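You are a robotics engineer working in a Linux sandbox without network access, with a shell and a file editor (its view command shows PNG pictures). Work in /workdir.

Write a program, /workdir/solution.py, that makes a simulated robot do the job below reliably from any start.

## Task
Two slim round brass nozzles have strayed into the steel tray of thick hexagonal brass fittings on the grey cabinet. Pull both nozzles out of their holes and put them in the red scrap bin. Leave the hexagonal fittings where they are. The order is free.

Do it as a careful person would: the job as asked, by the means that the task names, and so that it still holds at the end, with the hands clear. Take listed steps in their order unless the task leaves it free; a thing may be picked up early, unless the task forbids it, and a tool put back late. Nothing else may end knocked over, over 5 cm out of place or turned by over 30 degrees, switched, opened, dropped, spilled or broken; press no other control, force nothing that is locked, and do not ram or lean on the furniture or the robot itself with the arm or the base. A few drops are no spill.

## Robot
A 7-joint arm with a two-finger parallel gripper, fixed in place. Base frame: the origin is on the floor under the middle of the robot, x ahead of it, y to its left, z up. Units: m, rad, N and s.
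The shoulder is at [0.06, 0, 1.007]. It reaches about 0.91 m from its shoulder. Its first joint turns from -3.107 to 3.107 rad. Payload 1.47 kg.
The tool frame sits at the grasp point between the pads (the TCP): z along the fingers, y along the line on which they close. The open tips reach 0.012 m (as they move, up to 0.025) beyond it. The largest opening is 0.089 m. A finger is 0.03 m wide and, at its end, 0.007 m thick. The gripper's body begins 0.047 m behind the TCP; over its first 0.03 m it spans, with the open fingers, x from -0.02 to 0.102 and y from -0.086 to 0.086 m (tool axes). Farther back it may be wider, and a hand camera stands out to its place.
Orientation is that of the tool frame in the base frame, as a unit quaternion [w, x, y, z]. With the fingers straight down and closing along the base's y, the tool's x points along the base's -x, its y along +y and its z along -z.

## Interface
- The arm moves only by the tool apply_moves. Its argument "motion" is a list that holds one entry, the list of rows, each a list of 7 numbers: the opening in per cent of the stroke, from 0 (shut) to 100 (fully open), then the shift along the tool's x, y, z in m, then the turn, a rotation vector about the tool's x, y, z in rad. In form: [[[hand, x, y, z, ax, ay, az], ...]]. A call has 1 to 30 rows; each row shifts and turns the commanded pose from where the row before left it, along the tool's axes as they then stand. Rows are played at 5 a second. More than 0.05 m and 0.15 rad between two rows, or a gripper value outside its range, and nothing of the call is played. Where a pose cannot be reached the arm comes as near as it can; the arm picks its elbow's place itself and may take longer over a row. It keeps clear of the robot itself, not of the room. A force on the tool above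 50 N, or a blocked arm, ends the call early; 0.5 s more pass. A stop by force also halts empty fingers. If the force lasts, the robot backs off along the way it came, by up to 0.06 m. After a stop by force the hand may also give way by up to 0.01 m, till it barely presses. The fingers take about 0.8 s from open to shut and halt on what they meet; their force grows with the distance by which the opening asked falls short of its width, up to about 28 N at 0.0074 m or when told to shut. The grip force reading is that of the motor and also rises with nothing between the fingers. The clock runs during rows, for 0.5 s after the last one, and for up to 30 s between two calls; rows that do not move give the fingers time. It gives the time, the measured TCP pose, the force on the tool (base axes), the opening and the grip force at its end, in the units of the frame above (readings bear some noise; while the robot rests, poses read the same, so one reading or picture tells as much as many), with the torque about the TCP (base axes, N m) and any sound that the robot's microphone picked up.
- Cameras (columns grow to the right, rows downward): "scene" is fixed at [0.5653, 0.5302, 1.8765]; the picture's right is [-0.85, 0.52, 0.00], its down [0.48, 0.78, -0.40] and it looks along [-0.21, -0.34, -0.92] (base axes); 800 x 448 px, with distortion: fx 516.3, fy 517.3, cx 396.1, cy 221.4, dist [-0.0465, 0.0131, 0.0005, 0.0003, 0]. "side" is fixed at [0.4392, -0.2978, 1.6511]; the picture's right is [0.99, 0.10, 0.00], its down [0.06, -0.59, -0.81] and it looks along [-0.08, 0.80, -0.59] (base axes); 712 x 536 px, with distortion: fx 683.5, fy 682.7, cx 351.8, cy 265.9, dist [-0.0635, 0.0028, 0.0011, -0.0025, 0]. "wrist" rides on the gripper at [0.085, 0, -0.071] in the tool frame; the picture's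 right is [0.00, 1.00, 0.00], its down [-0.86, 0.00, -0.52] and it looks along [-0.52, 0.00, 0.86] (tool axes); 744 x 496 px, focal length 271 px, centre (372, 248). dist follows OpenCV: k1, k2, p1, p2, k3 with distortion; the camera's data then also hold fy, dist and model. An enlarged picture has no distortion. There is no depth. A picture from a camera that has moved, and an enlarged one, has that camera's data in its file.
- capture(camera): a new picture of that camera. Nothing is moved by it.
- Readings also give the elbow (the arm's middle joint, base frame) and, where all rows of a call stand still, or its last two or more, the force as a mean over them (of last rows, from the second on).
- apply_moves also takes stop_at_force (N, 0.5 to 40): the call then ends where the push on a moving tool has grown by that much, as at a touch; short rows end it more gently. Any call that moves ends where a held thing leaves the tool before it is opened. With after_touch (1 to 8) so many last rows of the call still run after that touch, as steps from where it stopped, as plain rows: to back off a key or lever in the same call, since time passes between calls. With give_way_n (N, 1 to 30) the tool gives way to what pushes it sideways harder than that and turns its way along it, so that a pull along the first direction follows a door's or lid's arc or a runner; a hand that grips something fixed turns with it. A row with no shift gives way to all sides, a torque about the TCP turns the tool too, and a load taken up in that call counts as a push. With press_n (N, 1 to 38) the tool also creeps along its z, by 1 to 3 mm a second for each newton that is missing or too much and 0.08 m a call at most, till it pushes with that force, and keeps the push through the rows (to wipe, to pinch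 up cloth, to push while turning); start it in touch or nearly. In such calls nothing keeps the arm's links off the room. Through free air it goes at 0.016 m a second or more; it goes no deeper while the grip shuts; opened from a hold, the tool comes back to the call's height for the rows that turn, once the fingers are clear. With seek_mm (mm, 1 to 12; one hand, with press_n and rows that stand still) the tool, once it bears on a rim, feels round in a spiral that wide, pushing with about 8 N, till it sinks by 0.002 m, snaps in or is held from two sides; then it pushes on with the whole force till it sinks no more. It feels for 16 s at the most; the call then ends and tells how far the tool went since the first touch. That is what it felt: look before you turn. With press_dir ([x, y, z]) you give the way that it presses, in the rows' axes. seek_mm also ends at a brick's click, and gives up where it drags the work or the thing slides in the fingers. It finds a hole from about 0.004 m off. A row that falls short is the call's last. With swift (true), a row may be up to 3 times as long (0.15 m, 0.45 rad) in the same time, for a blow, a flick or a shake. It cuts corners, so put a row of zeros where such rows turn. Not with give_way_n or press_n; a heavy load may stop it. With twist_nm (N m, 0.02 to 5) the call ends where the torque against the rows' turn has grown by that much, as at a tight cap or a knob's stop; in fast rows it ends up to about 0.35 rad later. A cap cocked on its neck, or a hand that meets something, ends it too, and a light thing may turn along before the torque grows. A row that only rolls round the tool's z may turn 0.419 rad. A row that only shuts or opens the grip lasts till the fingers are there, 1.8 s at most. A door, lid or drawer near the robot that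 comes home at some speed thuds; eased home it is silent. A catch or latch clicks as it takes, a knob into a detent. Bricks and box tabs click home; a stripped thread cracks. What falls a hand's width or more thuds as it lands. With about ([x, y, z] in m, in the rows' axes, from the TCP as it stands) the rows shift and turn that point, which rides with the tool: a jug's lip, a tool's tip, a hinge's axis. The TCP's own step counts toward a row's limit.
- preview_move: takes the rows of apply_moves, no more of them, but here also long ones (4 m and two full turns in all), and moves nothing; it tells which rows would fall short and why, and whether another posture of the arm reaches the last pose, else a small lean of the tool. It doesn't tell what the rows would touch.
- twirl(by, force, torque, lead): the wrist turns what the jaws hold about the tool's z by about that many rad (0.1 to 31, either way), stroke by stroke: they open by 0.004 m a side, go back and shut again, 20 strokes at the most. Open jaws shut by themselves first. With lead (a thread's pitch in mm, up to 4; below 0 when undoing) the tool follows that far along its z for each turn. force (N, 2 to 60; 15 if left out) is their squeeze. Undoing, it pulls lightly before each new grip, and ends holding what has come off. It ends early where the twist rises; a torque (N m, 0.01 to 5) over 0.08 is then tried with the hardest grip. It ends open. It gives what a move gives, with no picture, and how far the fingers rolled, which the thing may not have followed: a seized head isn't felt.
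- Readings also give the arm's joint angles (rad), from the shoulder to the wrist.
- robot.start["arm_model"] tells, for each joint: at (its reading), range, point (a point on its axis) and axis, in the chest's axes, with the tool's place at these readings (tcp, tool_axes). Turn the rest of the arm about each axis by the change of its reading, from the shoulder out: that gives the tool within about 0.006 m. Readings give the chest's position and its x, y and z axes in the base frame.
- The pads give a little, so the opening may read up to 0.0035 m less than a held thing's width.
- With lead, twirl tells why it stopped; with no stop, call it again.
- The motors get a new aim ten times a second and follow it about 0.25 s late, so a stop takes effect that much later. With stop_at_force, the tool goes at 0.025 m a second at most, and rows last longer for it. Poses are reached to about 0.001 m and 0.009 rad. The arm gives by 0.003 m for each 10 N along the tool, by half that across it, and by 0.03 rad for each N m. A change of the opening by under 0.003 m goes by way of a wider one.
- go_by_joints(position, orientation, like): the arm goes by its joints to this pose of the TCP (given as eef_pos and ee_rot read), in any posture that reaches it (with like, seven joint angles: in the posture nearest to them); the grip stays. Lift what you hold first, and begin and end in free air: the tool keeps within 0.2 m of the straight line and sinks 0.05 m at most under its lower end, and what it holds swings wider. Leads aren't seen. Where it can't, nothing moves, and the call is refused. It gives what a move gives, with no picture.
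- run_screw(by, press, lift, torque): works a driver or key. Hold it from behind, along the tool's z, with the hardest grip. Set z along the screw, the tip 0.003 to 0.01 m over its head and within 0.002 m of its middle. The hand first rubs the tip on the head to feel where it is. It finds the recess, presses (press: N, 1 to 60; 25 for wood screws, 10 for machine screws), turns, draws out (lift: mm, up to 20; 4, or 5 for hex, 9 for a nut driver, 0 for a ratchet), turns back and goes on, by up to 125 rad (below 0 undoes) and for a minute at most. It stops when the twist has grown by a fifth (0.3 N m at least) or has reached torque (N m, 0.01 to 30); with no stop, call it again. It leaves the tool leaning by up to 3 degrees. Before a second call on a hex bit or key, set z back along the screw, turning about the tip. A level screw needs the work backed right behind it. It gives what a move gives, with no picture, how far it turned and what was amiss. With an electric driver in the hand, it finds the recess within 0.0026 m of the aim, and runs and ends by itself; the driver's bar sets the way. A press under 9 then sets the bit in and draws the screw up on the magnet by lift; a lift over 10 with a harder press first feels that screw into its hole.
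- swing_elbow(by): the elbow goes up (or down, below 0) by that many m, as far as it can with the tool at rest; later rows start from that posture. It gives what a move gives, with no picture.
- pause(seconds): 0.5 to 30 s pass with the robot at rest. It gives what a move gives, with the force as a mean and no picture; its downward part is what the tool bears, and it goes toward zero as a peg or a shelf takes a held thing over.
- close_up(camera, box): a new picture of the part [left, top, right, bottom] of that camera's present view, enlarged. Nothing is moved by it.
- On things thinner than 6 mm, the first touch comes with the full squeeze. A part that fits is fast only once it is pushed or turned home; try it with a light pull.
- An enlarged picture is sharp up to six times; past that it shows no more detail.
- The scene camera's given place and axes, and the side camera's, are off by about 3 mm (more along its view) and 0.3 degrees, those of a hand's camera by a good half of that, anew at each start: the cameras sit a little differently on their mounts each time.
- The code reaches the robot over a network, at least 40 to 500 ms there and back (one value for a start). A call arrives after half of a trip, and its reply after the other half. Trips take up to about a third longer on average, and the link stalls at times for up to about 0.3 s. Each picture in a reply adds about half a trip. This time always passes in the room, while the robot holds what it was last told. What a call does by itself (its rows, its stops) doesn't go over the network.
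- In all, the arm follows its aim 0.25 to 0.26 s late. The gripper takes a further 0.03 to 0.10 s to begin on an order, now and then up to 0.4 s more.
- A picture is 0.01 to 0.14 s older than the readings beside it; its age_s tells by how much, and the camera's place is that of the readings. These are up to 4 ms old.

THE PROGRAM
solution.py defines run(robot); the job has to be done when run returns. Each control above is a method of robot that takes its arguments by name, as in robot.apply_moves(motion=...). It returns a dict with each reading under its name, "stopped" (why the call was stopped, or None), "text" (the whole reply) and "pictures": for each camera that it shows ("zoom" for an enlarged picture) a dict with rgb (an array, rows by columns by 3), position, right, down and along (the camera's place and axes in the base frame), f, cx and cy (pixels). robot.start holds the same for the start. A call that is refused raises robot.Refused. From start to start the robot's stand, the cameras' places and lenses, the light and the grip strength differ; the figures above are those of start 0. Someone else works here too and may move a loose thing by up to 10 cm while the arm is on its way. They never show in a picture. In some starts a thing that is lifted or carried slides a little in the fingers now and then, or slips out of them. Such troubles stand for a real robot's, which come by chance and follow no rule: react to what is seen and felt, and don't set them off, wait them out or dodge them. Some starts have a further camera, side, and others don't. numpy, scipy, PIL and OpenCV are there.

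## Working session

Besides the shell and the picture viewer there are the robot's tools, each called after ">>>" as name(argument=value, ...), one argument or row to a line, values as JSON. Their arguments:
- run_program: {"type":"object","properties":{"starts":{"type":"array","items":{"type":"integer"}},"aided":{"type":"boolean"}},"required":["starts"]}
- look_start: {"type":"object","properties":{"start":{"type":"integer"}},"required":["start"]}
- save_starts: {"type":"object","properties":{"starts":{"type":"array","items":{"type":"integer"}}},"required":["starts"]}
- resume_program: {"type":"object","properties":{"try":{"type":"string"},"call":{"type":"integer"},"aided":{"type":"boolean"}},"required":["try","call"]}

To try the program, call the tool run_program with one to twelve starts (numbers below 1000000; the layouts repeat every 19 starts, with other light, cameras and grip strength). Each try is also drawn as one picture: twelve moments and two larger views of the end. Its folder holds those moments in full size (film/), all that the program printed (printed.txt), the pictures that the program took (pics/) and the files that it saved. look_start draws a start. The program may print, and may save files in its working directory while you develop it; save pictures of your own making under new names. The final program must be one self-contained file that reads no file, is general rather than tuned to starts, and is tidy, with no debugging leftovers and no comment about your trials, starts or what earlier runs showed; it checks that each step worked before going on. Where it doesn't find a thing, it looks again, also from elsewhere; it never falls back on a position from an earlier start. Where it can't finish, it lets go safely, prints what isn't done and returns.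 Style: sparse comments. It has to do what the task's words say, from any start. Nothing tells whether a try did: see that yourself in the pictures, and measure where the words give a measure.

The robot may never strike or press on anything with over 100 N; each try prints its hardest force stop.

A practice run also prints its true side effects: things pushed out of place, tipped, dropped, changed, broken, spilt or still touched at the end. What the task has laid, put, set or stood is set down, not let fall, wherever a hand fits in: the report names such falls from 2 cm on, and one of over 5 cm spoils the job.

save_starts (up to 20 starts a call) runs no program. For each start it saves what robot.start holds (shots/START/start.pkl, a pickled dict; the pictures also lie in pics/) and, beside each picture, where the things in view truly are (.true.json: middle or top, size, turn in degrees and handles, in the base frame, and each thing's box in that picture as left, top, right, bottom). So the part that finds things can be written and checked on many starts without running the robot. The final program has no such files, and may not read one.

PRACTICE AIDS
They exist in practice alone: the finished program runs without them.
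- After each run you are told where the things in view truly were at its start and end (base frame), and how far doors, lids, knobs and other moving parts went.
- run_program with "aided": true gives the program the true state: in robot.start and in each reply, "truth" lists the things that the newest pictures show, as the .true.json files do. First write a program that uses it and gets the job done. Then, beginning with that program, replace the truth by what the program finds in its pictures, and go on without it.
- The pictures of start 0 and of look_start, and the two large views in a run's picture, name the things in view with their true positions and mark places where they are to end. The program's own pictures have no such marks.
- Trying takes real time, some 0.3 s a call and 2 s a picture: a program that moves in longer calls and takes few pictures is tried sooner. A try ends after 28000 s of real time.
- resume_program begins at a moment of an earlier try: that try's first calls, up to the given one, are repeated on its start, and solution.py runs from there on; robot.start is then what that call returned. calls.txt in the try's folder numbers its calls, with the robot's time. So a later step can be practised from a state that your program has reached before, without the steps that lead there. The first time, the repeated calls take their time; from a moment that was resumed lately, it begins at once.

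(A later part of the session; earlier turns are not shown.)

```bash
cd /workdir; ls; ls dev; wc -l dev/main.py; cat dev/build.sh; sed -n 1,380p dev/main.py
```

```text
dev
pics
runs
shots
solution.py
start0
binfit.py
brief.sh
build.sh
col.py
ed.py
f0.txt
f1.txt
fing.py
lab.py
lab2.py
lib.py
logs.py
main.py
main_v1.py
main_v2.py
part_act.py
part_see.py
prep.py
t_elbow.py
t_feas.py
t_feas2.py
t_hex.py
t_nat.py
t_plan.py
t_see.py
v.png
wrap.py
1086 dev/main.py
#!/bin/bash
# build.sh [opts-dict] -> dev build; build.sh final -> plain
cd /workdir/dev
if [ "$1" = final ]; then cp main.py ../solution.py; else python - "$1" <<'P'
import sys
open('../solution.py','w').write(open('main.py').read()+open('wrap.py').read().replace('__OPT__',sys.argv[1] or '{}'))
P
fi
"""Pull the two round nozzles out of the tray of hexagonal fittings and set them down in the red bin."""
from dataclasses import dataclass, replace
from functools import lru_cache
from itertools import islice, product

import cv2
import numpy as np
from numpy.lib.stride_tricks import sliding_window_view
from scipy.ndimage import map_coordinates
from scipy.spatial import cKDTree
from scipy.spatial.transform import Rotation as Rot

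UP = np.array([0.0, 0.0, 1.0])
WANTED = 2

# The nozzle's radius along its axis, from the threaded foot to the barbed head.
RING_AT = np.linspace(-0.025, 0.025, 26)
RING_RADIUS = np.interp(
    RING_AT,
    [-0.025, -0.012, -0.0115, -0.0025, 0.0005, 0.015, 0.0155, 0.02, 0.025],
    [0.0083, 0.0083, 0.011, 0.011, 0.0067, 0.0067, 0.008, 0.008, 0.006])

# Where it can be gripped (place along the axis, half width), and where it balances.
HEAD, COLLAR, FOOT, BALANCE = (0.018, 0.008), (-0.007, 0.011), (-0.019, 0.0083), -0.005

# A fitting in its hole, as cylinders (radius, bottom, top) over the tray's plate.
FITTING_SHAPE = ((0.015, 0.0, 0.013), (0.008, 0.013, 0.038))

PITCH, ROWS, COLUMNS, HOLE_RADIUS = 0.037, 12, 7, 0.0105
HOLES = np.array([[PITCH * (i - (ROWS - 1) / 2), PITCH * (j - (COLUMNS - 1) / 2), 0.0]
                  for i in range(ROWS) for j in range(COLUMNS)])
TRAY_INSIDE, TRAY_OUTSIDE, RIM_HEIGHT = (0.228, 0.148), (0.24, 0.16), 0.033

# Half length and half width of the bin; its low wall is at -x.
BIN_FOOT, BIN_TOP, BIN_HEIGHT, BIN_LOW_WALL, BIN_FLOOR = (0.105, 0.069), (0.1175, 0.074), 0.125, 0.063, 0.004

STROKE, FINGER_WIDTH, FINGER_THICKNESS, TIP_OPEN, PAD_LENGTH = 0.089, 0.03, 0.007, 0.012, 0.037
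CAMERA, CAMERA_TILT = np.array([0.085, 0.0, -0.071]), np.radians(31)
WRIST_BACK, WRIST_OFFSET, WRIST_REACH = 0.247, 0.076, 0.628
GATE_AT, GATE_LANE = -0.367, 0.114
TRAVEL_HEIGHT, LOOK_HEIGHT, DRAW_HEIGHT = 0.2, 0.235, 0.007
LOOK_SHIFTS = [(0, 0, 0), (0.04, -0.03, 0), (-0.04, 0.02, 0), (0.08, 0, 0)]
MAX_ROUNDS = 20


def unit(v):
    return v / np.maximum(np.linalg.norm(v, axis=-1, keepdims=True), 1e-9)


def ramp(x, low, high):
    return np.clip((x - low) / (high - low), 0, 1)


def angle(first, second):
    return (first.inv() * second).magnitude()


def climb(score, seeds, spread, keep=3, rounds=12, brood=40):
    """Maximise a batched score by random search with a shrinking spread round the best seeds."""
    rng = np.random.default_rng(0)
    seeds = np.asarray(seeds, float)
    points = seeds[np.argsort(-score(seeds))[:keep]]
    for k in range(rounds):
        steps = rng.normal(size=(brood // 2, len(spread))) * spread * 0.78 ** k
        trials = points[:, None] + np.vstack([steps, -steps])
        ranks = np.argsort(-score(trials.reshape(-1, len(spread))).reshape(len(points), -1))
        points = np.take_along_axis(trials, ranks[:, :brood // 10, None], 1).mean(1)
    values = score(points)
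    return points[values.argmax()], values.max()


class Frame:
    """A level frame given by its origin and heading."""

    def __init__(self, x, y, z, yaw):
        self.origin, self.yaw = np.array([x, y, z]), yaw
        c, s = np.cos(yaw), np.sin(yaw)
        self.axes = np.array([[c, -s, 0], [s, c, 0], [0, 0, 1]])

    def world(self, local):
        return np.asarray(local) @ self.axes.T + self.origin

    def local(self, world):
        return (np.asarray(world) - self.origin) @ self.axes


def colour_gains(rgb):
    """Channel gains that take a camera's colour cast out, so that the workshop's greys are slightly blue."""
    light = np.log(cv2.blur(rgb.astype(np.float32), (3, 3)) + 20).reshape(-1, 3)
    tint = light - light[:, 1:2]
    grey = (abs(tint).max(1) < 0.2) & (light[:, 1] > np.log(80)) & (light.max(1) < np.log(260))
    if grey.sum() < 1000:
        return np.ones(3, np.float32)
    return np.exp(1.15 * (np.array([-0.07, 0, 0.1]) - np.median(tint[grey], axis=0))).astype(np.float32)


class View:
    """A picture as maps of evidence for brass and for red: +1 yes, -1 no, near 0 in glare or darkness."""

    def __init__(self, picture, gains=None):
        self.eye = np.array(picture["position"], float)
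        self.axes = np.array([picture["right"], picture["down"], picture["along"]], float)
        self.focal = np.array([picture["f"], picture.get("fy", picture["f"])], float)
        self.centre = np.array([picture["cx"], picture["cy"]], float) - 0.5
        rgb = np.asarray(picture["rgb"], np.float32)
        if picture.get("dist") is not None:
            lens = np.array([[self.focal[0], 0, self.centre[0]], [0, self.focal[1], self.centre[1]], [0, 0, 1]])
            rgb = cv2.undistort(rgb, lens, np.array(picture["dist"], float))
        self.gains = colour_gains(rgb) if gains is None else gains
        rgb = cv2.GaussianBlur(rgb, (0, 0), 0.6) * self.gains
        r, g, b = rgb.transpose(2, 0, 1)
        self.value = rgb.max(2)
        lit = ramp(self.value, 55, 85)
        red = ramp((r + 20) / (g + 20), 1.2, 1.45) * ramp((g + 20) / (b + 20), 1.25, 1.1)
        brass = ramp(r - b, 6, 24) * ramp(0.93 * g - b, -5, 7)
        glare = ramp(r, 205, 230) * ramp(g, 205, 230)
        self.brass = lit * (brass - (1 - brass) * (1 - 0.85 * glare))
        self.red = red - (1 - red) * (0.2 + 0.8 * lit)
        self.gold = ramp(np.minimum(r - b, 1.5 * (g - b)) / (self.value + 20), 0.08, 0.35)
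        self.hand, self.tool = np.zeros(r.shape, np.uint8), None

    def project(self, points):
        p = (np.asarray(points) - self.eye) @ self.axes.T
        return p[..., :2] / np.maximum(p[..., 2:], 1e-3) * self.focal + self.centre

    def on_level(self, pixel, z):
        ray = np.append((np.asarray(pixel) - self.centre) / self.focal, 1) @ self.axes
        return self.eye + ray * (z - self.eye[2]) / ray[2]

    def sample(self, image, points):
        pixels = self.project(points)
        return map_coordinates(image, [pixels[..., 1], pixels[..., 0]], order=1)

    def cover(self, solids):
        """Mask of what some convex solids, each given by its corners, hide."""
        mask = np.zeros(self.red.shape, np.uint8)
        for corners in solids:
            pixels = np.clip(self.project(corners), -5000, 5000)
            cv2.fillConvexPoly(mask, cv2.convexHull((pixels * 16).astype(np.int32)), 1, shift=4)
        return mask

    def unhidden(self, solids, spot, bin_frame):
        """Mask of where neither the hand, the solids nor a bin wall in front of the spot is in the way."""
        walls = []
        for face in bin_frame.world(bin_faces()[1:]):
            normal = np.cross(face[1] - face[0], face[2] - face[0])
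            if (self.eye - face[0]) @ normal * ((spot - face[0]) @ normal) < 0:
                walls.append(face)
        return np.float32(1 - (self.hand | self.cover(solids) | cv2.dilate(self.cover(walls), np.ones((3, 3)))))


def mount_error(views):
    """How far the hand camera sits from its stated place (tool axes), judged by the outline of the open fingers."""
    edges, normals = [], []
    inner, outer, half, tip = STROKE / 2, STROKE / 2 + FINGER_THICKNESS, FINGER_WIDTH / 2, TIP_OPEN
    for side, t in product((-1, 1), np.linspace(0.15, 0.85, 6)):
        edges += [(half, side * (inner + t * FINGER_THICKNESS), tip), (half * (2 * t - 1), side * inner, tip),
                  (-half, side * inner, tip - 0.025 * t), (half, side * outer, tip - 0.012 * t)]
        normals += [(0.86, 0, 0.52), (0, -side, 0), (0, -side, 0), (0, side, 0)]
    images = [cv2.GaussianBlur(ramp(view.value, 55, 130), (0, 0), 1.0) for view in views]

    def score(errors):
        total = 0
        for view, image in zip(views, images):
            position, rotation = view.tool
            for sign in (-1, 1):
                points = np.add(edges, sign * 0.0006 * np.array(normals)) - errors[:, None]
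                total = total + sign * view.sample(image, position + points @ rotation.as_matrix().T).mean(1)
        return total / len(views)

    error, contrast = climb(score, list(product(np.linspace(-0.008, 0.008, 17), repeat=3)), [0.0006] * 3)
    return error if contrast > 0.2 else np.zeros(3)


def blobs(mask):
    """(area, centre) of each patch of a mask, the largest first."""
    _, _, stats, centres = cv2.connectedComponentsWithStats(mask.astype(np.uint8))
    return sorted(zip(stats[1:, cv2.CC_STAT_AREA], centres[1:]), key=lambda blob: -blob[0])


def bin_faces():
    def corner(sx, sy, z):
        half = np.add(BIN_FOOT, np.subtract(BIN_TOP, BIN_FOOT) * z / BIN_HEIGHT)
        return sx * half[0], sy * half[1], z

    def wall(a, b, height):
        return [corner(*a, 0), corner(*b, 0), corner(*b, height), corner(*a, height)]

    return np.array([[corner(sx, sy, 0) for sx, sy in product((-1, 1), repeat=2)],
                     wall((-1, -1), (-1, 1), BIN_LOW_WALL), wall((1, -1), (1, 1), BIN_HEIGHT),
                     wall((-1, -1), (1, -1), BIN_HEIGHT), wall((-1, 1), (1, 1), BIN_HEIGHT)])


def find_bin(views, level, level_slack):
    """Frame of the bin's foot from its red outline, or None. It stands at about the given level."""
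    faces = bin_faces()

    def overlaps(poses):
        result = []
        for pose in poses:
            masks = [view.cover(Frame(*pose).world(faces)) for view in views]
            result.append([(cv2.mean(view.red, mask)[0], cv2.countNonZero(mask)) for view, mask in zip(views, masks)])
        return np.array(result)

    patches = [blobs(view.red > 0.3)[:1] for view in views]
    weights = np.array([1 / max(found[0][0], 500) if found else 0 for found in patches])
    seeds = [[*view.on_level(centre, level + BIN_HEIGHT / 2)[:2], level, yaw]
             for view, found in zip(views, patches) for _, centre in found
             for yaw in np.radians(range(0, 360, 15))]
    if not seeds:
        return None

    def score(poses):
        return overlaps(poses).prod(2) @ weights

    pose, _ = climb(score, seeds, [0.012, 0.012, level_slack, 0.1], keep=4, rounds=7, brood=20)
    turned = pose + [0, 0, 0, np.pi]
    pose, _ = climb(score, [pose, turned], [0.005, 0.005, level_slack / 2, 0.03], keep=2, brood=30)
    return Frame(*pose) if overlaps([pose])[0, :, 0].max() > 0.8 else None


def find_tray(views, bin_frame):
    """Frame of the middle of the tray's plate from its grid of holes and parts, or None."""
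    cell, reach = PITCH / 20, 220
    grid = np.dstack([*np.mgrid[-reach:reach + 1, -reach:reach + 1] * cell, np.zeros((2 * reach + 1,) * 2)])
    ring = np.exp(-((np.hypot(*np.mgrid[-10:11, -10:11]) * cell - HOLE_RADIUS) / 0.002) ** 2)
    ring = (ring - ring.mean()) / (ring - ring.mean()).clip(0).sum()
    holes, parts, seen = 0, 0, 0.01
    for view in views:
        visible = 1 - (view.hand | view.cover(bin_frame.world(bin_faces()))).astype(np.float32)
        plate, tops = bin_frame.world(grid), bin_frame.world(grid + 0.03 * UP)
        edges = ramp(np.hypot(*np.gradient(view.sample(np.log(view.value + 20), plate))), 0, 0.12)
        brass = cv2.blur(view.sample(view.brass.clip(0) * visible, tops), (7, 7))
        weight = view.sample(visible, plate)
        holes = holes + cv2.filter2D(edges, -1, ring) * weight * (brass < 0.1)
        parts = parts + ramp(brass, 0.1, 0.4) * weight
        seen = seen + cv2.blur(weight, (7, 7))
    holes, parts = holes / np.maximum(seen, 1), parts / np.maximum(seen, 1)

    def lookup(image, points):
        return map_coordinates(image, np.moveaxis(points[..., :2] / cell + reach, -1, 0), order=1)

    def sites(rows, columns):
        return np.dstack([*np.mgrid[-rows:rows + 1, -columns:columns + 1] * PITCH,
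                          np.zeros((2 * rows + 1, 2 * columns + 1))])

    def score(poses):
        points = np.array([Frame(x, y, 0, yaw).world(sites(6, 6)) for x, y, yaw in poses])
        return (lookup(holes, points).clip(0) ** 2).sum((1, 2))

    phases = np.linspace(-PITCH / 2, PITCH / 2, 12, endpoint=False)
    (x, y, yaw), _ = climb(score, list(product(phases, phases, np.radians(range(-30, 31, 2)))), [0.0015, 0.0015, 0.015])
    lattice = Frame(x, y, 0, yaw).world(sites(ROWS, ROWS))
    on_tray = np.maximum(ramp(lookup(holes, lattice), 0.15, 0.35), lookup(parts, lattice))
    on_tray[lookup(seen, lattice) < 0.5] = 0.3
    on_tray[(abs(lattice[..., :2]) < BIN_FOOT).all(2)] = 1
    counts = sliding_window_view(on_tray, (ROWS, COLUMNS)).mean((2, 3))
    i, j = np.unravel_index(counts.argmax(), counts.shape)
    middle = lattice[i:i + ROWS, j:j + COLUMNS].mean((0, 1))
    return Frame(*bin_frame.world(middle), bin_frame.yaw + yaw) if counts.max() > 0.5 else None


def fitting_solids(feet, margin):
    angles = np.linspace(0, 2 * np.pi, 16, endpoint=False)
    circle = np.column_stack([np.cos(angles), np.sin(angles), 0 * angles])
    return [np.vstack([foot + (radius + margin) * circle + z * UP for z in (bottom, top + margin)])
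            for foot in feet for radius, bottom, top in FITTING_SHAPE]


def holes_without_fitting(views, tray, bin_frame):
    """Holes that are seen to be empty or to hold a part that ends within a hexagon's width."""
    feet = tray.world(HOLES)
    empty = (abs(bin_frame.local(feet)[:, :2]) < BIN_FOOT).all(1)
    slim, looks = 0, 1e-3
    for view in views:
        visible = 1 - (view.hand | view.cover(bin_frame.world(bin_faces()))).astype(np.float32)
        facing = np.arctan2(*(view.eye - feet)[:, 1::-1].T)[:, None] + np.linspace(-1.5, 1.5, 19)
        inner, outer = (feet[:, None] + np.dstack([r * np.cos(facing), r * np.sin(facing), 0 * facing + z])
                        for r, z in ((0.0095, 0.011), (0.013, 0.0)))
        seen = np.minimum(view.sample(visible, inner), view.sample(visible, outer)).min(1) > 0.99
        empty |= seen & (view.sample(view.gold, inner).mean(1) < 0.03) & (view.sample(view.brass, inner).mean(1) < -0.5)
        slim = slim + seen * (view.sample(view.gold, inner) - view.sample(view.gold, outer)).mean(1)
        looks = looks + seen
    return empty | (slim / looks > 0.7)


class Nozzle:
    """A nozzle's middle and the direction from its foot to its head."""

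    def __init__(self, centre, axis):
        self.centre, self.axis, self.fit = np.array(centre), unit(np.array(axis)), 0.0

    @property
    def surface(self):
        return self.rings(0).reshape(-1, 3)

    def relative_to(self, position, rotation):
        return Nozzle(rotation.inv().apply(self.centre - position), rotation.inv().apply(self.axis))

    def rings(self, margin):
        side = unit(np.cross(self.axis, [0.6, 0.64, 0.48]))
        circle = Rot.from_rotvec(np.outer(np.linspace(0, 2 * np.pi, 16), self.axis)).apply(side)
        middles = self.centre + np.multiply.outer(RING_AT * (1 + margin / 0.025), self.axis)
        return middles[:, None] + np.multiply.outer(RING_RADIUS + margin, circle)

    def solids(self, margin):
        rings = self.rings(margin)
        return np.concatenate([rings[:-1], rings[1:]], axis=1)


def outline_overlap(view, image, poses, level):
    """Sum of an evidence map over the nozzle's outline (m2), and the outline's area, for rows of middle and axis."""
    centres, axes = poses[:, :3], unit(poses[:, 3:])
    depth = np.linalg.norm(centres - view.eye, axis=1, keepdims=True)
    sight = (centres - view.eye) / depth
    cos = (axes * sight).sum(1, keepdims=True)
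    along = unit(axes - cos * sight + 1e-6 * view.axes[0])
    across = np.cross(sight, along)
    scale = 1 / (1 + RING_AT * cos / depth)
    exposed = centres[:, 2:] + RING_AT * axes[:, 2:] > level - 0.002
    middle, major = RING_AT * np.sqrt((1 - cos ** 2).clip(0)) * scale, RING_RADIUS * scale * exposed
    minor = np.hypot(major * cos, 0.0013)
    low, high = (middle - minor).min(1, keepdims=True), (middle + minor).max(1, keepdims=True)
    t = low + (high - low) * (np.arange(24) + 0.5) / 24
    half = np.sqrt((major[:, None] ** 2 * (1 - ((t[..., None] - middle[:, None]) / minor[:, None]) ** 2)).max(2).clip(0))
    w = half[..., None] * (np.arange(10) - 4.5) / 5
    points = (centres[:, None] + t[..., None] * along[:, None])[:, :, None] + w[..., None] * across[:, None, None]
    area = 2 * half * (high - low) / 24
    return (view.sample(image, points).mean(2) * area).sum(1), area.sum(1)


def fit_nozzle(views, images, spot, level, holes):
    """The nozzle near a spot that best explains the brass maps, resting on a level that has some holes."""
    images = [cv2.GaussianBlur(image, (0, 0), 0.0009 * view.focal[0] / np.linalg.norm(spot - view.eye))
              for view, image in zip(views, images)]

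    def score(poses):
        axes = unit(poses[:, 3:])
        rise = axes[:, 2:]
        bottoms = poses[:, 2:3] + RING_AT * rise - RING_RADIUS * np.sqrt((1 - rise ** 2).clip(0))
        lowest = poses[:, :2] + RING_AT[bottoms.argmin(1), None] * axes[:, :2]
        off_hole = np.linalg.norm(lowest[:, None] - holes[:, :2], axis=2).min(1, initial=1)
        may_sink = 0.001 + (0.003 + 0.008 * abs(rise[:, 0]) ** 3) * ramp(off_hole, 0.011, 0.004)
        height = bottoms.min(1) - level
        overlap = np.mean([outline_overlap(view, image, poses, level)[0] for view, image in zip(views, images)], 0)
        return overlap - 0.03 * (-height - may_sink).clip(0) - 0.003 * height.clip(0) + 4e-6 * rise[:, 0]

    attitudes = [(UP, 0.013), (UP, 0.025), (-UP, 0.013), (-UP, 0.025)]
    attitudes += [([np.cos(a), np.sin(a), rise], 0.01 + 0.01 * abs(rise))
                  for a in np.radians(range(0, 360, 30)) for rise in (-1, 0, 1)]
    seeds = []
    for axis, height in attitudes:
        trials = np.array([[spot[0] + dx, spot[1] + dy, level + height, *unit(np.array(axis))]
                           for dx, dy in product(np.linspace(-0.018, 0.018, 9 if axis[0] == axis[1] == 0 else 6), repeat=2)])
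        seeds.append(trials[score(trials).argmax()])
    pose, _ = climb(score, seeds, [0.003] * 3 + [0.15] * 3, keep=10, rounds=8, brood=30)
    axis = unit(pose[3:])
    either_way = [np.r_[pose[:3], axis], np.r_[pose[:3], -axis]]
    pose, _ = climb(score, either_way, [0.0015] * 3 + [0.09] * 3, keep=2, brood=60)
    return Nozzle(pose[:3], pose[3:])


def in_bin(point, bin_frame):
    return bool((abs(bin_frame.local(point)[:2]) < BIN_FOOT).all())


def agreement(nozzle, views, masks, level):
    """For each view, the brass evidence within the nozzle's outline and the share of that outline in sight."""
    pose = np.r_[nozzle.centre, nozzle.axis][None]
    return np.array([[np.divide(*outline_overlap(view, image, pose, level))[0] for image in (view.brass * mask, mask)]
                     for view, mask in zip(views, masks)]).T


def judge_nozzle(views, spot, others, tray, bin_frame):
    """Fit a nozzle near a spot, leaving aside what the other solids hide. None if the fit is poor."""
    binned = in_bin(spot, bin_frame)
    level, holes = tray.origin[2] + BIN_FLOOR * binned, tray.world(HOLES[:0] if binned else HOLES)
    masks = [view.unhidden(others, spot, bin_frame) for view in views]
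    usable = [(view, mask) for view, mask in zip(views, masks) if view.sample(cv2.blur(mask, (21, 21)), [spot])[0] > 0.1]
    if not usable:
```

```bash
cd /workdir; sed -n 380,760p dev/main.py
```

```text
    if not usable:
        return None
    views, masks = zip(*usable)
    nozzle = fit_nozzle(views, [view.brass * mask for view, mask in usable], spot, level, holes)
    brass, shown = agreement(nozzle, views, masks, level)
    nozzle.fit = brass.sum() / (shown.sum() + 0.2)
    return nozzle if nozzle.fit > 0.4 and shown.max() > 0.4 else None


def find_nozzles(views, tray, bin_frame, fittings):
    """Nozzles in any attitude: the brass on and round the tray that the fittings do not account for."""
    region = [tray.world([[sx * (TRAY_OUTSIDE[0] + 0.03), sy * (TRAY_OUTSIDE[1] + 0.03), z]
                          for sx, sy, z in product((-1, 1), (-1, 1), (0, 0.04))])]
    solids = fitting_solids(fittings, 0.002)
    left = [(view.brass > 0.5) * view.cover(region) * (1 - view.cover(solids)) for view in views]
    left = [cv2.morphologyEx(mask, cv2.MORPH_OPEN, np.ones((3, 3))) for mask in left]
    nozzles = []
    for _ in range(WANTED + 4):
        patches = [(area * ((view.eye[2] - tray.origin[2]) / view.focal[0]) ** 2, k, centre)
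                   for k, view in enumerate(views) for area, centre in blobs(left[k])[:1]]
        area, k, centre = max(patches, key=lambda patch: patch[0], default=(0, 0, 0))
        if area < 1.2e-4:
            break
        spot = views[k].on_level(centre, tray.origin[2] + 0.015)
        others = solids + [solid for nozzle in nozzles for solid in nozzle.solids(0.001)]
        nozzle = judge_nozzle(views, spot, others, tray, bin_frame)
        if nozzle:
            nozzles.append(nozzle)
        for view, mask in zip(views, left):
            mask *= 1 - view.cover(nozzle.solids(0.003) if nozzle else fitting_solids([spot - 0.015 * UP], 0.01))
    return sorted(nozzles, key=lambda nozzle: -nozzle.fit)[:WANTED]


def tip_depth(opening):
    """How far the fingertips reach beyond the TCP; they swing on 55 mm links."""
    return TIP_OPEN - 0.042 + np.sqrt(0.055 ** 2 - (opening / 2 - 0.009) ** 2)


def hand_boxes(opening):
    """The hand as boxes (x0, x1, y0, y1, z0, z1) in tool axes: the two fingers' six pieces come first."""
    w, tip, x = opening / 2, tip_depth(opening), FINGER_WIDTH / 2
    jaw = [(-x, x, w, w + FINGER_THICKNESS, tip - 0.016, tip), (-x, x, w, w + 0.011, tip - 0.038, tip - 0.016),
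           (-x, x, w, w + 0.02, tip - 0.052, tip - 0.038), (-x, x, 0.01, w + 0.036, tip - 0.07, tip - 0.052),
           (-x, x, 0.03, w + 0.045, -0.09, tip - 0.07)]
    jaws = [box for x0, x1, y0, y1, z0, z1 in jaw for box in ((x0, x1, y0, y1, z0, z1), (x0, x1, -y1, -y0, z0, z1))]
    return jaws + [(-0.022, 0.022, -0.052, 0.052, -0.077, -0.047), (-0.038, 0.038, -0.052, 0.052, -0.15, -0.077),
                   (-0.055, -0.03, -0.02, 0.02, -0.115, -0.075), (0.06, 0.102, -0.02, 0.02, -0.105, -0.052),
                   (0.03, 0.102, -0.02, 0.02, -0.15, -0.105)]


def box_surface(box, spacing):
    ticks = [np.linspace(low, high, int(np.ceil((high - low) / spacing)) + 1) for low, high in np.reshape(box, (3, 2))]
    points = np.array(list(product(*ticks)))
    return points[(np.repeat(points, 2, axis=1) == box).any(1)]


@lru_cache(maxsize=None)
def hand_points(opening):
    """Points on the hand, and round the space that its pads sweep as they close."""
    x, w, tip = FINGER_WIDTH / 2, opening / 2, tip_depth(opening)
    boxes = [(-x, x, -w, w, tip - PAD_LENGTH, tip), *hand_boxes(opening)]
    return np.vstack([box_surface(box, 0.005 if k < 5 else 0.012) for k, box in enumerate(boxes)])


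def facing(yaw, tilt):
    """The tool pointing down with its x along a heading, and its fingers swung forward by tilt."""
    return Rot.from_euler("z", yaw) * Rot.from_euler("y", -tilt) * Rot.from_euler("x", np.pi)


def steps(start, end, length):
    """Evenly spaced poses from one pose to another, both included."""
    shift, turn = end[0] - start[0], (start[1].inv() * end[1]).as_rotvec()
    count = int(np.ceil(max(1, np.linalg.norm(shift) / length, np.linalg.norm(turn) / 0.13)))
    return [(start[0] + t * shift, start[1] * Rot.from_rotvec(t * turn)) for t in np.linspace(0, 1, count + 1)]


def wrist_joints(position, rotation, shoulder):
    """Where the last joint and the wrist's middle are, with the wrist swung toward the shoulder."""
    z = rotation.apply(UP)
    last = position - WRIST_BACK * z
    toward = shoulder - last
    return last, last + WRIST_OFFSET * unit(toward - (toward @ z) * z)


def in_reach(position, rotation, shoulder):
    return np.linalg.norm(wrist_joints(position, rotation, shoulder)[1] - shoulder) < WRIST_REACH


class Workspace:
    """What the hand has to keep clear of, and where the arm can go."""

    def __init__(self, tray, bin_frame, fittings, nozzles, shoulder):
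        self.tray, self.shoulder, self.boxes = tray, shoulder, []
        for a, b, c, d in bin_frame.world(bin_faces()[1:]):
            along, upward = unit(b - a), unit(c + d - a - b)
            self.boxes.append(((a + b + c + d) / 4, np.column_stack([along, upward, np.cross(along, upward)]),
                               [np.linalg.norm(c - d) / 2, np.linalg.norm(c + d - a - b) / 4, 0.002]))
        length, width = BIN_TOP
        self.add_box(bin_frame, (length - 0.016, -width, BIN_HEIGHT - 0.025), (length, width, BIN_HEIGHT))
        (x0, y0), (x1, y1) = TRAY_INSIDE, TRAY_OUTSIDE
        for s in (-1, 1):
            self.add_box(bin_frame, (-length, s * (width - 0.011), BIN_LOW_WALL), (0.006 - length, s * width, BIN_HEIGHT))
            self.add_box(tray, (-x1, s * y0, 0), (x1, s * y1, RIM_HEIGHT))
            self.add_box(tray, (s * x0, -y1, 0), (s * x1, y1, RIM_HEIGHT))
        self.centres, self.axes, self.halves = map(np.array, zip(*self.boxes))
        self.fittings = cKDTree(fittings[:, :2])
        self.nozzles = nozzles

    def add_box(self, frame, corner, opposite):
        self.boxes.append((frame.world(np.add(corner, opposite) / 2), frame.axes, abs(np.subtract(corner, opposite)) / 2))

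    def gap(self, points):
        """Distance of each point from the things on the tray, up to 2 cm."""
        flat = points.reshape(-1, 3)
        x, y, z = np.moveaxis(abs((flat - self.centres[:, None]) @ self.axes) - self.halves[:, None], 2, 0)
        gaps = [np.sqrt(np.maximum(x, 0) ** 2 + np.maximum(y, 0) ** 2 + np.maximum(z, 0) ** 2).min(0)]
        radial = self.fittings.query(flat[:, :2], distance_upper_bound=0.04)[0]
        gaps += [np.maximum(radial - radius, flat[:, 2] - self.tray.origin[2] - top) for radius, _, top in FITTING_SHAPE]
        for nozzle in self.nozzles:
            along = ((flat - nozzle.centre) @ nozzle.axis).clip(-0.02, 0.02)
            gaps.append(np.linalg.norm(flat - nozzle.centre - np.outer(along, nozzle.axis), axis=1) - 0.011)
        return np.minimum(np.min(gaps, 0), 0.02).reshape(points.shape[:-1])

    def roominess(self, spots):
        """How much room the fingers and the hand have round each of some spots on the plate."""
        around = [(x * size, y * size, z) for size, z in ((0.015, 0.012), (0.03, 0.02), (0.06, 0.1))
                  for x, y in product(np.linspace(-1, 1, 5), repeat=2)]
        room = self.gap(spots[:, None] * [1, 1, 0] + self.tray.origin[2] * UP + around).mean(1)
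        return room - 0.01 * np.linalg.norm(spots - self.shoulder, axis=1)

    def stray(self, position, rotation):
        """How far the forearm swings toward the posts that flank the way in, beyond its usual lane."""
        shoulder, wrist = self.tray.local([self.shoulder, wrist_joints(position, rotation, self.shoulder)[1]])
        return abs(np.interp(GATE_AT, [shoulder[0], wrist[0]], [shoulder[1], wrist[1]])) - GATE_LANE

    def reachable(self, position, rotation):
        """Whether the wrist is within reach, and the arm and the hand stay in the lane that leads to the tray."""
        parts = [*wrist_joints(position, rotation, self.shoulder), position + rotation.apply(CAMERA)]
        x, y, _ = self.tray.local(parts).T
        lane = TRAY_OUTSIDE[1] - 0.005 + np.array([0.3, 0.3, 2.0]) * (x + TRAY_OUTSIDE[0] + 0.06).clip(0)
        return in_reach(position, rotation, self.shoulder) and (abs(y) < lane).all() and self.stray(position, rotation) < 0.008

    def path_gap(self, path, points, enough):
        """Least gap of tool-fixed points along a path of poses; the search ends once it is below enough."""
        if not all(self.reachable(*pose) for pose in path):
            return 0
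        least = 0.02
        for start, end in zip(path, path[1:]):
            for position, rotation in steps(start, end, 0.012)[:-1]:
                placed = position + rotation.apply(points)
                placed = placed[placed[:, 2] < self.tray.origin[2] + BIN_HEIGHT + 0.01]
                least = self.gap(placed).min(initial=least)
                if least < enough:
                    return least
        return least


@dataclass
class Contact:
    """A way to take hold of a nozzle: to lift it out or, with shifts, only to move it aside."""
    merit: float
    room: float
    position: np.ndarray
    rotation: Rot
    opening: float = 0.0
    width: float = 0.0
    shifts: list = None
    path: list = None

    def score(self, gap):
        gap = min(gap, self.room)
        return self.merit + 1.2 * ramp(gap, 0.0, 0.004) + 0.4 * ramp(gap, 0.004, 0.009)

    def resembles(self, other):
        near = abs(self.position - other.position).max() < 0.012 and (self.opening > 0) == (other.opening > 0)
        return near and angle(self.rotation, other.rotation) < 0.3


def attitudes(nozzle, space):
    """Tool attitudes that reach the nozzle, each with a cost for straying from the usual one."""
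    usual = facing(space.tray.yaw, CAMERA_TILT).as_matrix()
    for lean in product((-10, 0, 6, 12, 21, 31, 40), (-30, -21, -14, -7, 0, 7, 14, 21, 30)):
        z = space.tray.axes @ unit(np.r_[np.tan(np.radians(lean)), -1])
        square = unit(np.cross(z, nozzle.axis + 1e-6 * usual[:, 0]))
        for y in Rot.from_rotvec(np.outer(np.radians(range(0, 360, 15)), z)).apply(square):
            x = np.cross(y, z)
            rotation, turn = Rot.from_matrix(np.column_stack([x, y, z])), np.arccos(np.clip(x @ usual[:, 0], -1, 1))
            if turn < 2.04 and space.reachable(nozzle.centre - 0.02 * z, rotation):
                stray = max(space.stray(nozzle.centre, rotation), 0)
                yield rotation, 0.15 * turn + 0.3 * np.linalg.norm(z - usual[:, 2]) + 25 * stray


def tip_corner(axes, opening):
    """How far the fingertips' lowest corner lies under the point between them."""
    return FINGER_WIDTH / 2 * abs(axes[2, 0]) + (opening / 2 + FINGER_THICKNESS) * abs(axes[2, 1])


def grips(nozzle, rotation, cost, floor):
    """Grips across the nozzle, in one attitude, that seat it well on the pads."""
    axes, edge = rotation.as_matrix(), FINGER_WIDTH / 2
    axis = nozzle.axis @ axes
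    skew = abs(axis[1])
    if skew > 0.27:
        return
    cost += 1.2 * skew + 0.5 * abs(axes[2, 1])
    for (seat, half), slack in product((HEAD, COLLAR, FOOT), (0.012, 0.007, 0.004)):
        opening, tip = 2 * (half + slack), tip_depth(2 * half)
        spots = np.array([(x, 0, tip - depth) for x in np.linspace(-0.01, 0.01, 5)
                          for depth in (0.003, 0.005, 0.007, 0.011, 0.016)])
        x, _, z = (spots[:, None] + np.outer(RING_AT - seat, axis)).T
        on_pad = (abs(x) < edge + 0.002) & (abs(z - tip + PAD_LENGTH / 2) < PAD_LENGTH / 2 + 0.002)
        margin = np.minimum(edge - abs(spots[:, 0]), tip - spots[:, 2]) * ~on_pad[RING_RADIUS > half + 0.001].any(0)
        positions = nozzle.centre + seat * nozzle.axis - spots @ axes.T
        height = positions[:, 2] + tip * axes[2, 2] - tip_corner(axes, opening) - floor
        merit = ramp(margin, 0, 0.007) + 0.25 * ramp(margin, 0.007, 0.015) + 0.3 * ramp(height, 0.001, 0.003) - cost
        if abs(nozzle.axis[2]) < 0.7:
            merit -= 14 * abs(seat - BALANCE)
        for k in np.flatnonzero((margin > 0.002) & (height > 0.001)):
            yield Contact(merit[k], slack - 0.015 * skew, positions[k], rotation, opening, 2 * half)


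def pinches(nozzle, rotation, cost, floor, shifts):
    """Holds in one attitude, askew or by the very tips, that are just good enough to draw the nozzle aside."""
    axes, edge = rotation.as_matrix(), FINGER_WIDTH / 2
    x, y, z = ((nozzle.surface - nozzle.centre) @ axes).T
    for middle, slack in product(np.linspace(-0.025, 0.025, 11), (0.006, 0.003)):
        near, on_pad = abs(x - middle) < edge + 0.002, abs(x - middle) < edge - 0.003
        if on_pad.mean() < 0.25:
            continue
        opening = np.ceil((np.ptp(y[near]) / 2 + slack) / 0.002) * 0.004
        between = nozzle.centre + axes @ [middle, (y[near].min() + y[near].max()) / 2, 0]
        depth = min((floor + 0.001 + tip_corner(axes, opening) - between[2]) / axes[2, 2], z[on_pad].max())
        reached = on_pad & (z < depth)
        missed = np.ptp(y[on_pad]) - np.ptp(y[reached]) if reached.any() else 1
        if missed < 0.0015:
            merit = -0.2 - cost - 400 * missed - 15 * abs(middle)
            width = np.ptp(y[on_pad])
            yield Contact(merit, slack, between + axes[:, 2] * (depth - tip_depth(width)), rotation, opening, width, shifts)


def rolls(nozzle, rotation, cost, way):
    """Strokes in one attitude that roll a lying nozzle by its collar for as far as the fingertips' ends reach."""
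    axes, (seat, radius) = rotation.as_matrix(), COLLAR
    touch = nozzle.centre + seat * nozzle.axis - radius * unit(np.cross(nozzle.axis, np.cross(axes[:, 2], nozzle.axis)))
    across, face = unit((way @ axes)[:2]), np.array([FINGER_WIDTH / 2, FINGER_THICKNESS])
    for spot in product(np.linspace(-0.01, 0.01, 9), np.linspace(-0.003, 0.003, 3)):
        travel = ((face + np.sign(across) * spot) / (abs(across) + 1e-6)).min() - 0.001
        if travel > 0.003:
            merit = 8 * np.sqrt(travel) - 1.8 - cost - 2 * abs(axes[:, 2] @ way)
            yield Contact(merit, 0.004, touch - axes @ [*spot, tip_depth(0)], rotation, shifts=[2 * travel * way])


def shifts_to_room(nozzle, space):
    """Short shifts, a little above the plate, that take the nozzle to where there is more room; the best first."""
    shifts = np.array([[length * np.cos(a), length * np.sin(a), DRAW_HEIGHT]
                       for length in (0.04, 0.028, 0.018) for a in np.radians(range(0, 360, 20))])
    swept = np.array([nozzle.surface[::3] + shifts[:, None] * [t, t, 1] for t in (0.25, 0.5, 1)])
    clear = space.gap(swept).min((0, 2)).clip(None, 0.002)
    room = space.roominess(nozzle.centre + shifts) + 3 * (clear - clear.max())
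    gain = room - space.roominess(nozzle.centre[None])
    return [shifts[k] for k in np.argsort(-gain) if gain[k] > 0.4 * gain.max()]


def ways_out(position, rotation, out, space):
    """Paths from a grip to the travel height, each with a cost for carrying the nozzle beyond the tray."""
    z, lifted = rotation.apply(UP), position + 0.025 * out
    usual = facing(space.tray.yaw, CAMERA_TILT).apply(UP)
    eased = Rot.from_rotvec(unit(np.cross(z, usual)) * np.arccos(np.clip(z @ usual, -1, 1))) * rotation
    for way, attitude in product((UP, unit(2 * UP - z), -z), (rotation, eased)):
        top = lifted + way * (space.tray.origin[2] + TRAVEL_HEIGHT - lifted[2]) / way[2]
        beyond = (abs(space.tray.local(top)[:2]) - TRAY_INSIDE + 0.02).max()
        yield ([(position, rotation), (lifted, rotation), (lifted + 0.025 * way, rotation), (top, attitude)],
               0.6 * ramp(beyond, 0, 0.04))


def with_path(option, out, space, bar):
    """The option with its best clear path and its final merit, or None if that does not exceed the bar."""
    points, seat = hand_points(option.opening), (option.position, option.rotation)
    for part in (points[::37], points[::5], points):
        option.room = min(option.room, space.gap(option.position + option.rotation.apply(part)).min())
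        if option.room < 0.001 or option.score(1) <= bar:
            return None
    if option.shifts is not None:
        clear = (shift for shift in option.shifts
                 if space.path_gap([(option.position + shift, option.rotation), seat], points, 0.001) >= 0.001)
        option.shifts = list(islice(clear, 1))
        if not option.shifts:
            return None
    best = None
    for path, cost in ways_out(*seat, out, space):
        if option.score(1) - cost > bar + 0.02:
            gap = space.path_gap(path, points, 0.001)
            if gap >= 0.001 and option.score(gap) - cost > bar:
                bar = option.score(gap) - cost
                best = replace(option, merit=bar, path=path)
    return best


def plan_contacts(nozzle, space, tried):
    """The best few ways to take hold of a nozzle: grips, and only for want of a good one, pinches and rolls."""
    floor, rise = space.tray.origin[2], nozzle.axis[2]
    out = nozzle.axis * np.sign(rise) if nozzle.centre[2] - 0.025 * abs(rise) < floor - 0.002 else UP
    sides = np.outer((-1, 1), unit(np.cross(UP, nozzle.axis)))
    way = sides[space.roominess(nozzle.centre + 0.015 * sides).argmax()]
    stances, best = list(attitudes(nozzle, space)), []
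    for kind, detail in ((grips, [floor]), (pinches, [floor, shifts_to_room(nozzle, space)]), (rolls, [way])):
        options = [option for stance in stances for option in kind(nozzle, *stance, *detail)]
        for option in options:
            option.merit -= 0.5 * sum(option.resembles(old) for old in tried)
        for option in sorted(options, key=lambda option: -option.score(1)):
            bar = best[2].merit if len(best) > 2 else -np.inf
            if option.score(1) <= bar:
                break
            found = with_path(option, out, space, bar)
            if found:
                best = sorted(best + [found], key=lambda contact: -contact.merit)
        if abs(rise) > 0.7 or best and best[0].merit > 1:
            break
    return best


def plan_set_down(held, opening, space, spots, rotations, floor):
    """The way up from the roomiest of some places and attitudes for the held nozzle (tool axes), or None."""
    load = np.vstack(held.solids(0.001)[::2])
    points = np.vstack([hand_points(opening), load])
    best, least, top = None, 0.002, space.tray.origin[2] + TRAVEL_HEIGHT
    for rotation, spot in product(rotations, spots):
        position = spot - rotation.apply(held.centre)
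        position[2] = floor - rotation.apply(points)[:, 2].min()
        path = [(position, rotation), (np.r_[position[:2], top], rotation)]
        gap = min(space.path_gap(path, points, 0.002), 0.008)
        if gap > least:
            least, best = gap + 0.001, path
    return best


class Setback(Exception):
    """A step went wrong in a way that a fresh look and another attempt may mend."""


class Arm:
    def __init__(self, robot):
        self.robot, self.state, self.opening = robot, robot.start, STROKE
        self.gains, self.mount = None, np.zeros(3)

    @property
    def position(self):
        return np.array(self.state["eef_pos"])

    @property
    def rotation(self):
        return Rot.from_quat(np.roll(self.state["ee_rot"], -1))

    @property
    def pose(self):
        return self.position, self.rotation

    @property
    def force(self):
        return np.linalg.norm(self.state["force"])

    def rows(self, poses):
        return [[100 * self.opening / STROKE, *rotation.inv().apply(goal - position).tolist(),
                 *(rotation.inv() * attitude).as_rotvec().tolist()]
                for (position, rotation), (goal, attitude) in zip(poses, poses[1:])]

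    def move(self, goal, rotation=None, step=0.03, tolerance=0.004, touch=None):
        """Go straight to a pose. With touch (N), end at a contact; returns whether there was one."""
        rotation = self.rotation if rotation is None else rotation
        guard = {"stop_at_force": touch} if touch else {}
        for _ in range(5):
            rows = self.rows(steps(self.pose, (goal, rotation), step))
            self.state = self.robot.apply_moves(motion=[rows[:30]], **guard)
            stopped = self.state["stopped"] and "left the tool" not in self.state["stopped"]
            if touch and (stopped or self.force > touch + 2):
                return True
            if stopped or self.force > 15:
                raise Setback("the arm met something")
            if np.linalg.norm(goal - self.position) < tolerance and angle(self.rotation, rotation) < 0.03:
                return False
        if np.linalg.norm(goal - self.position) > 0.01:
```

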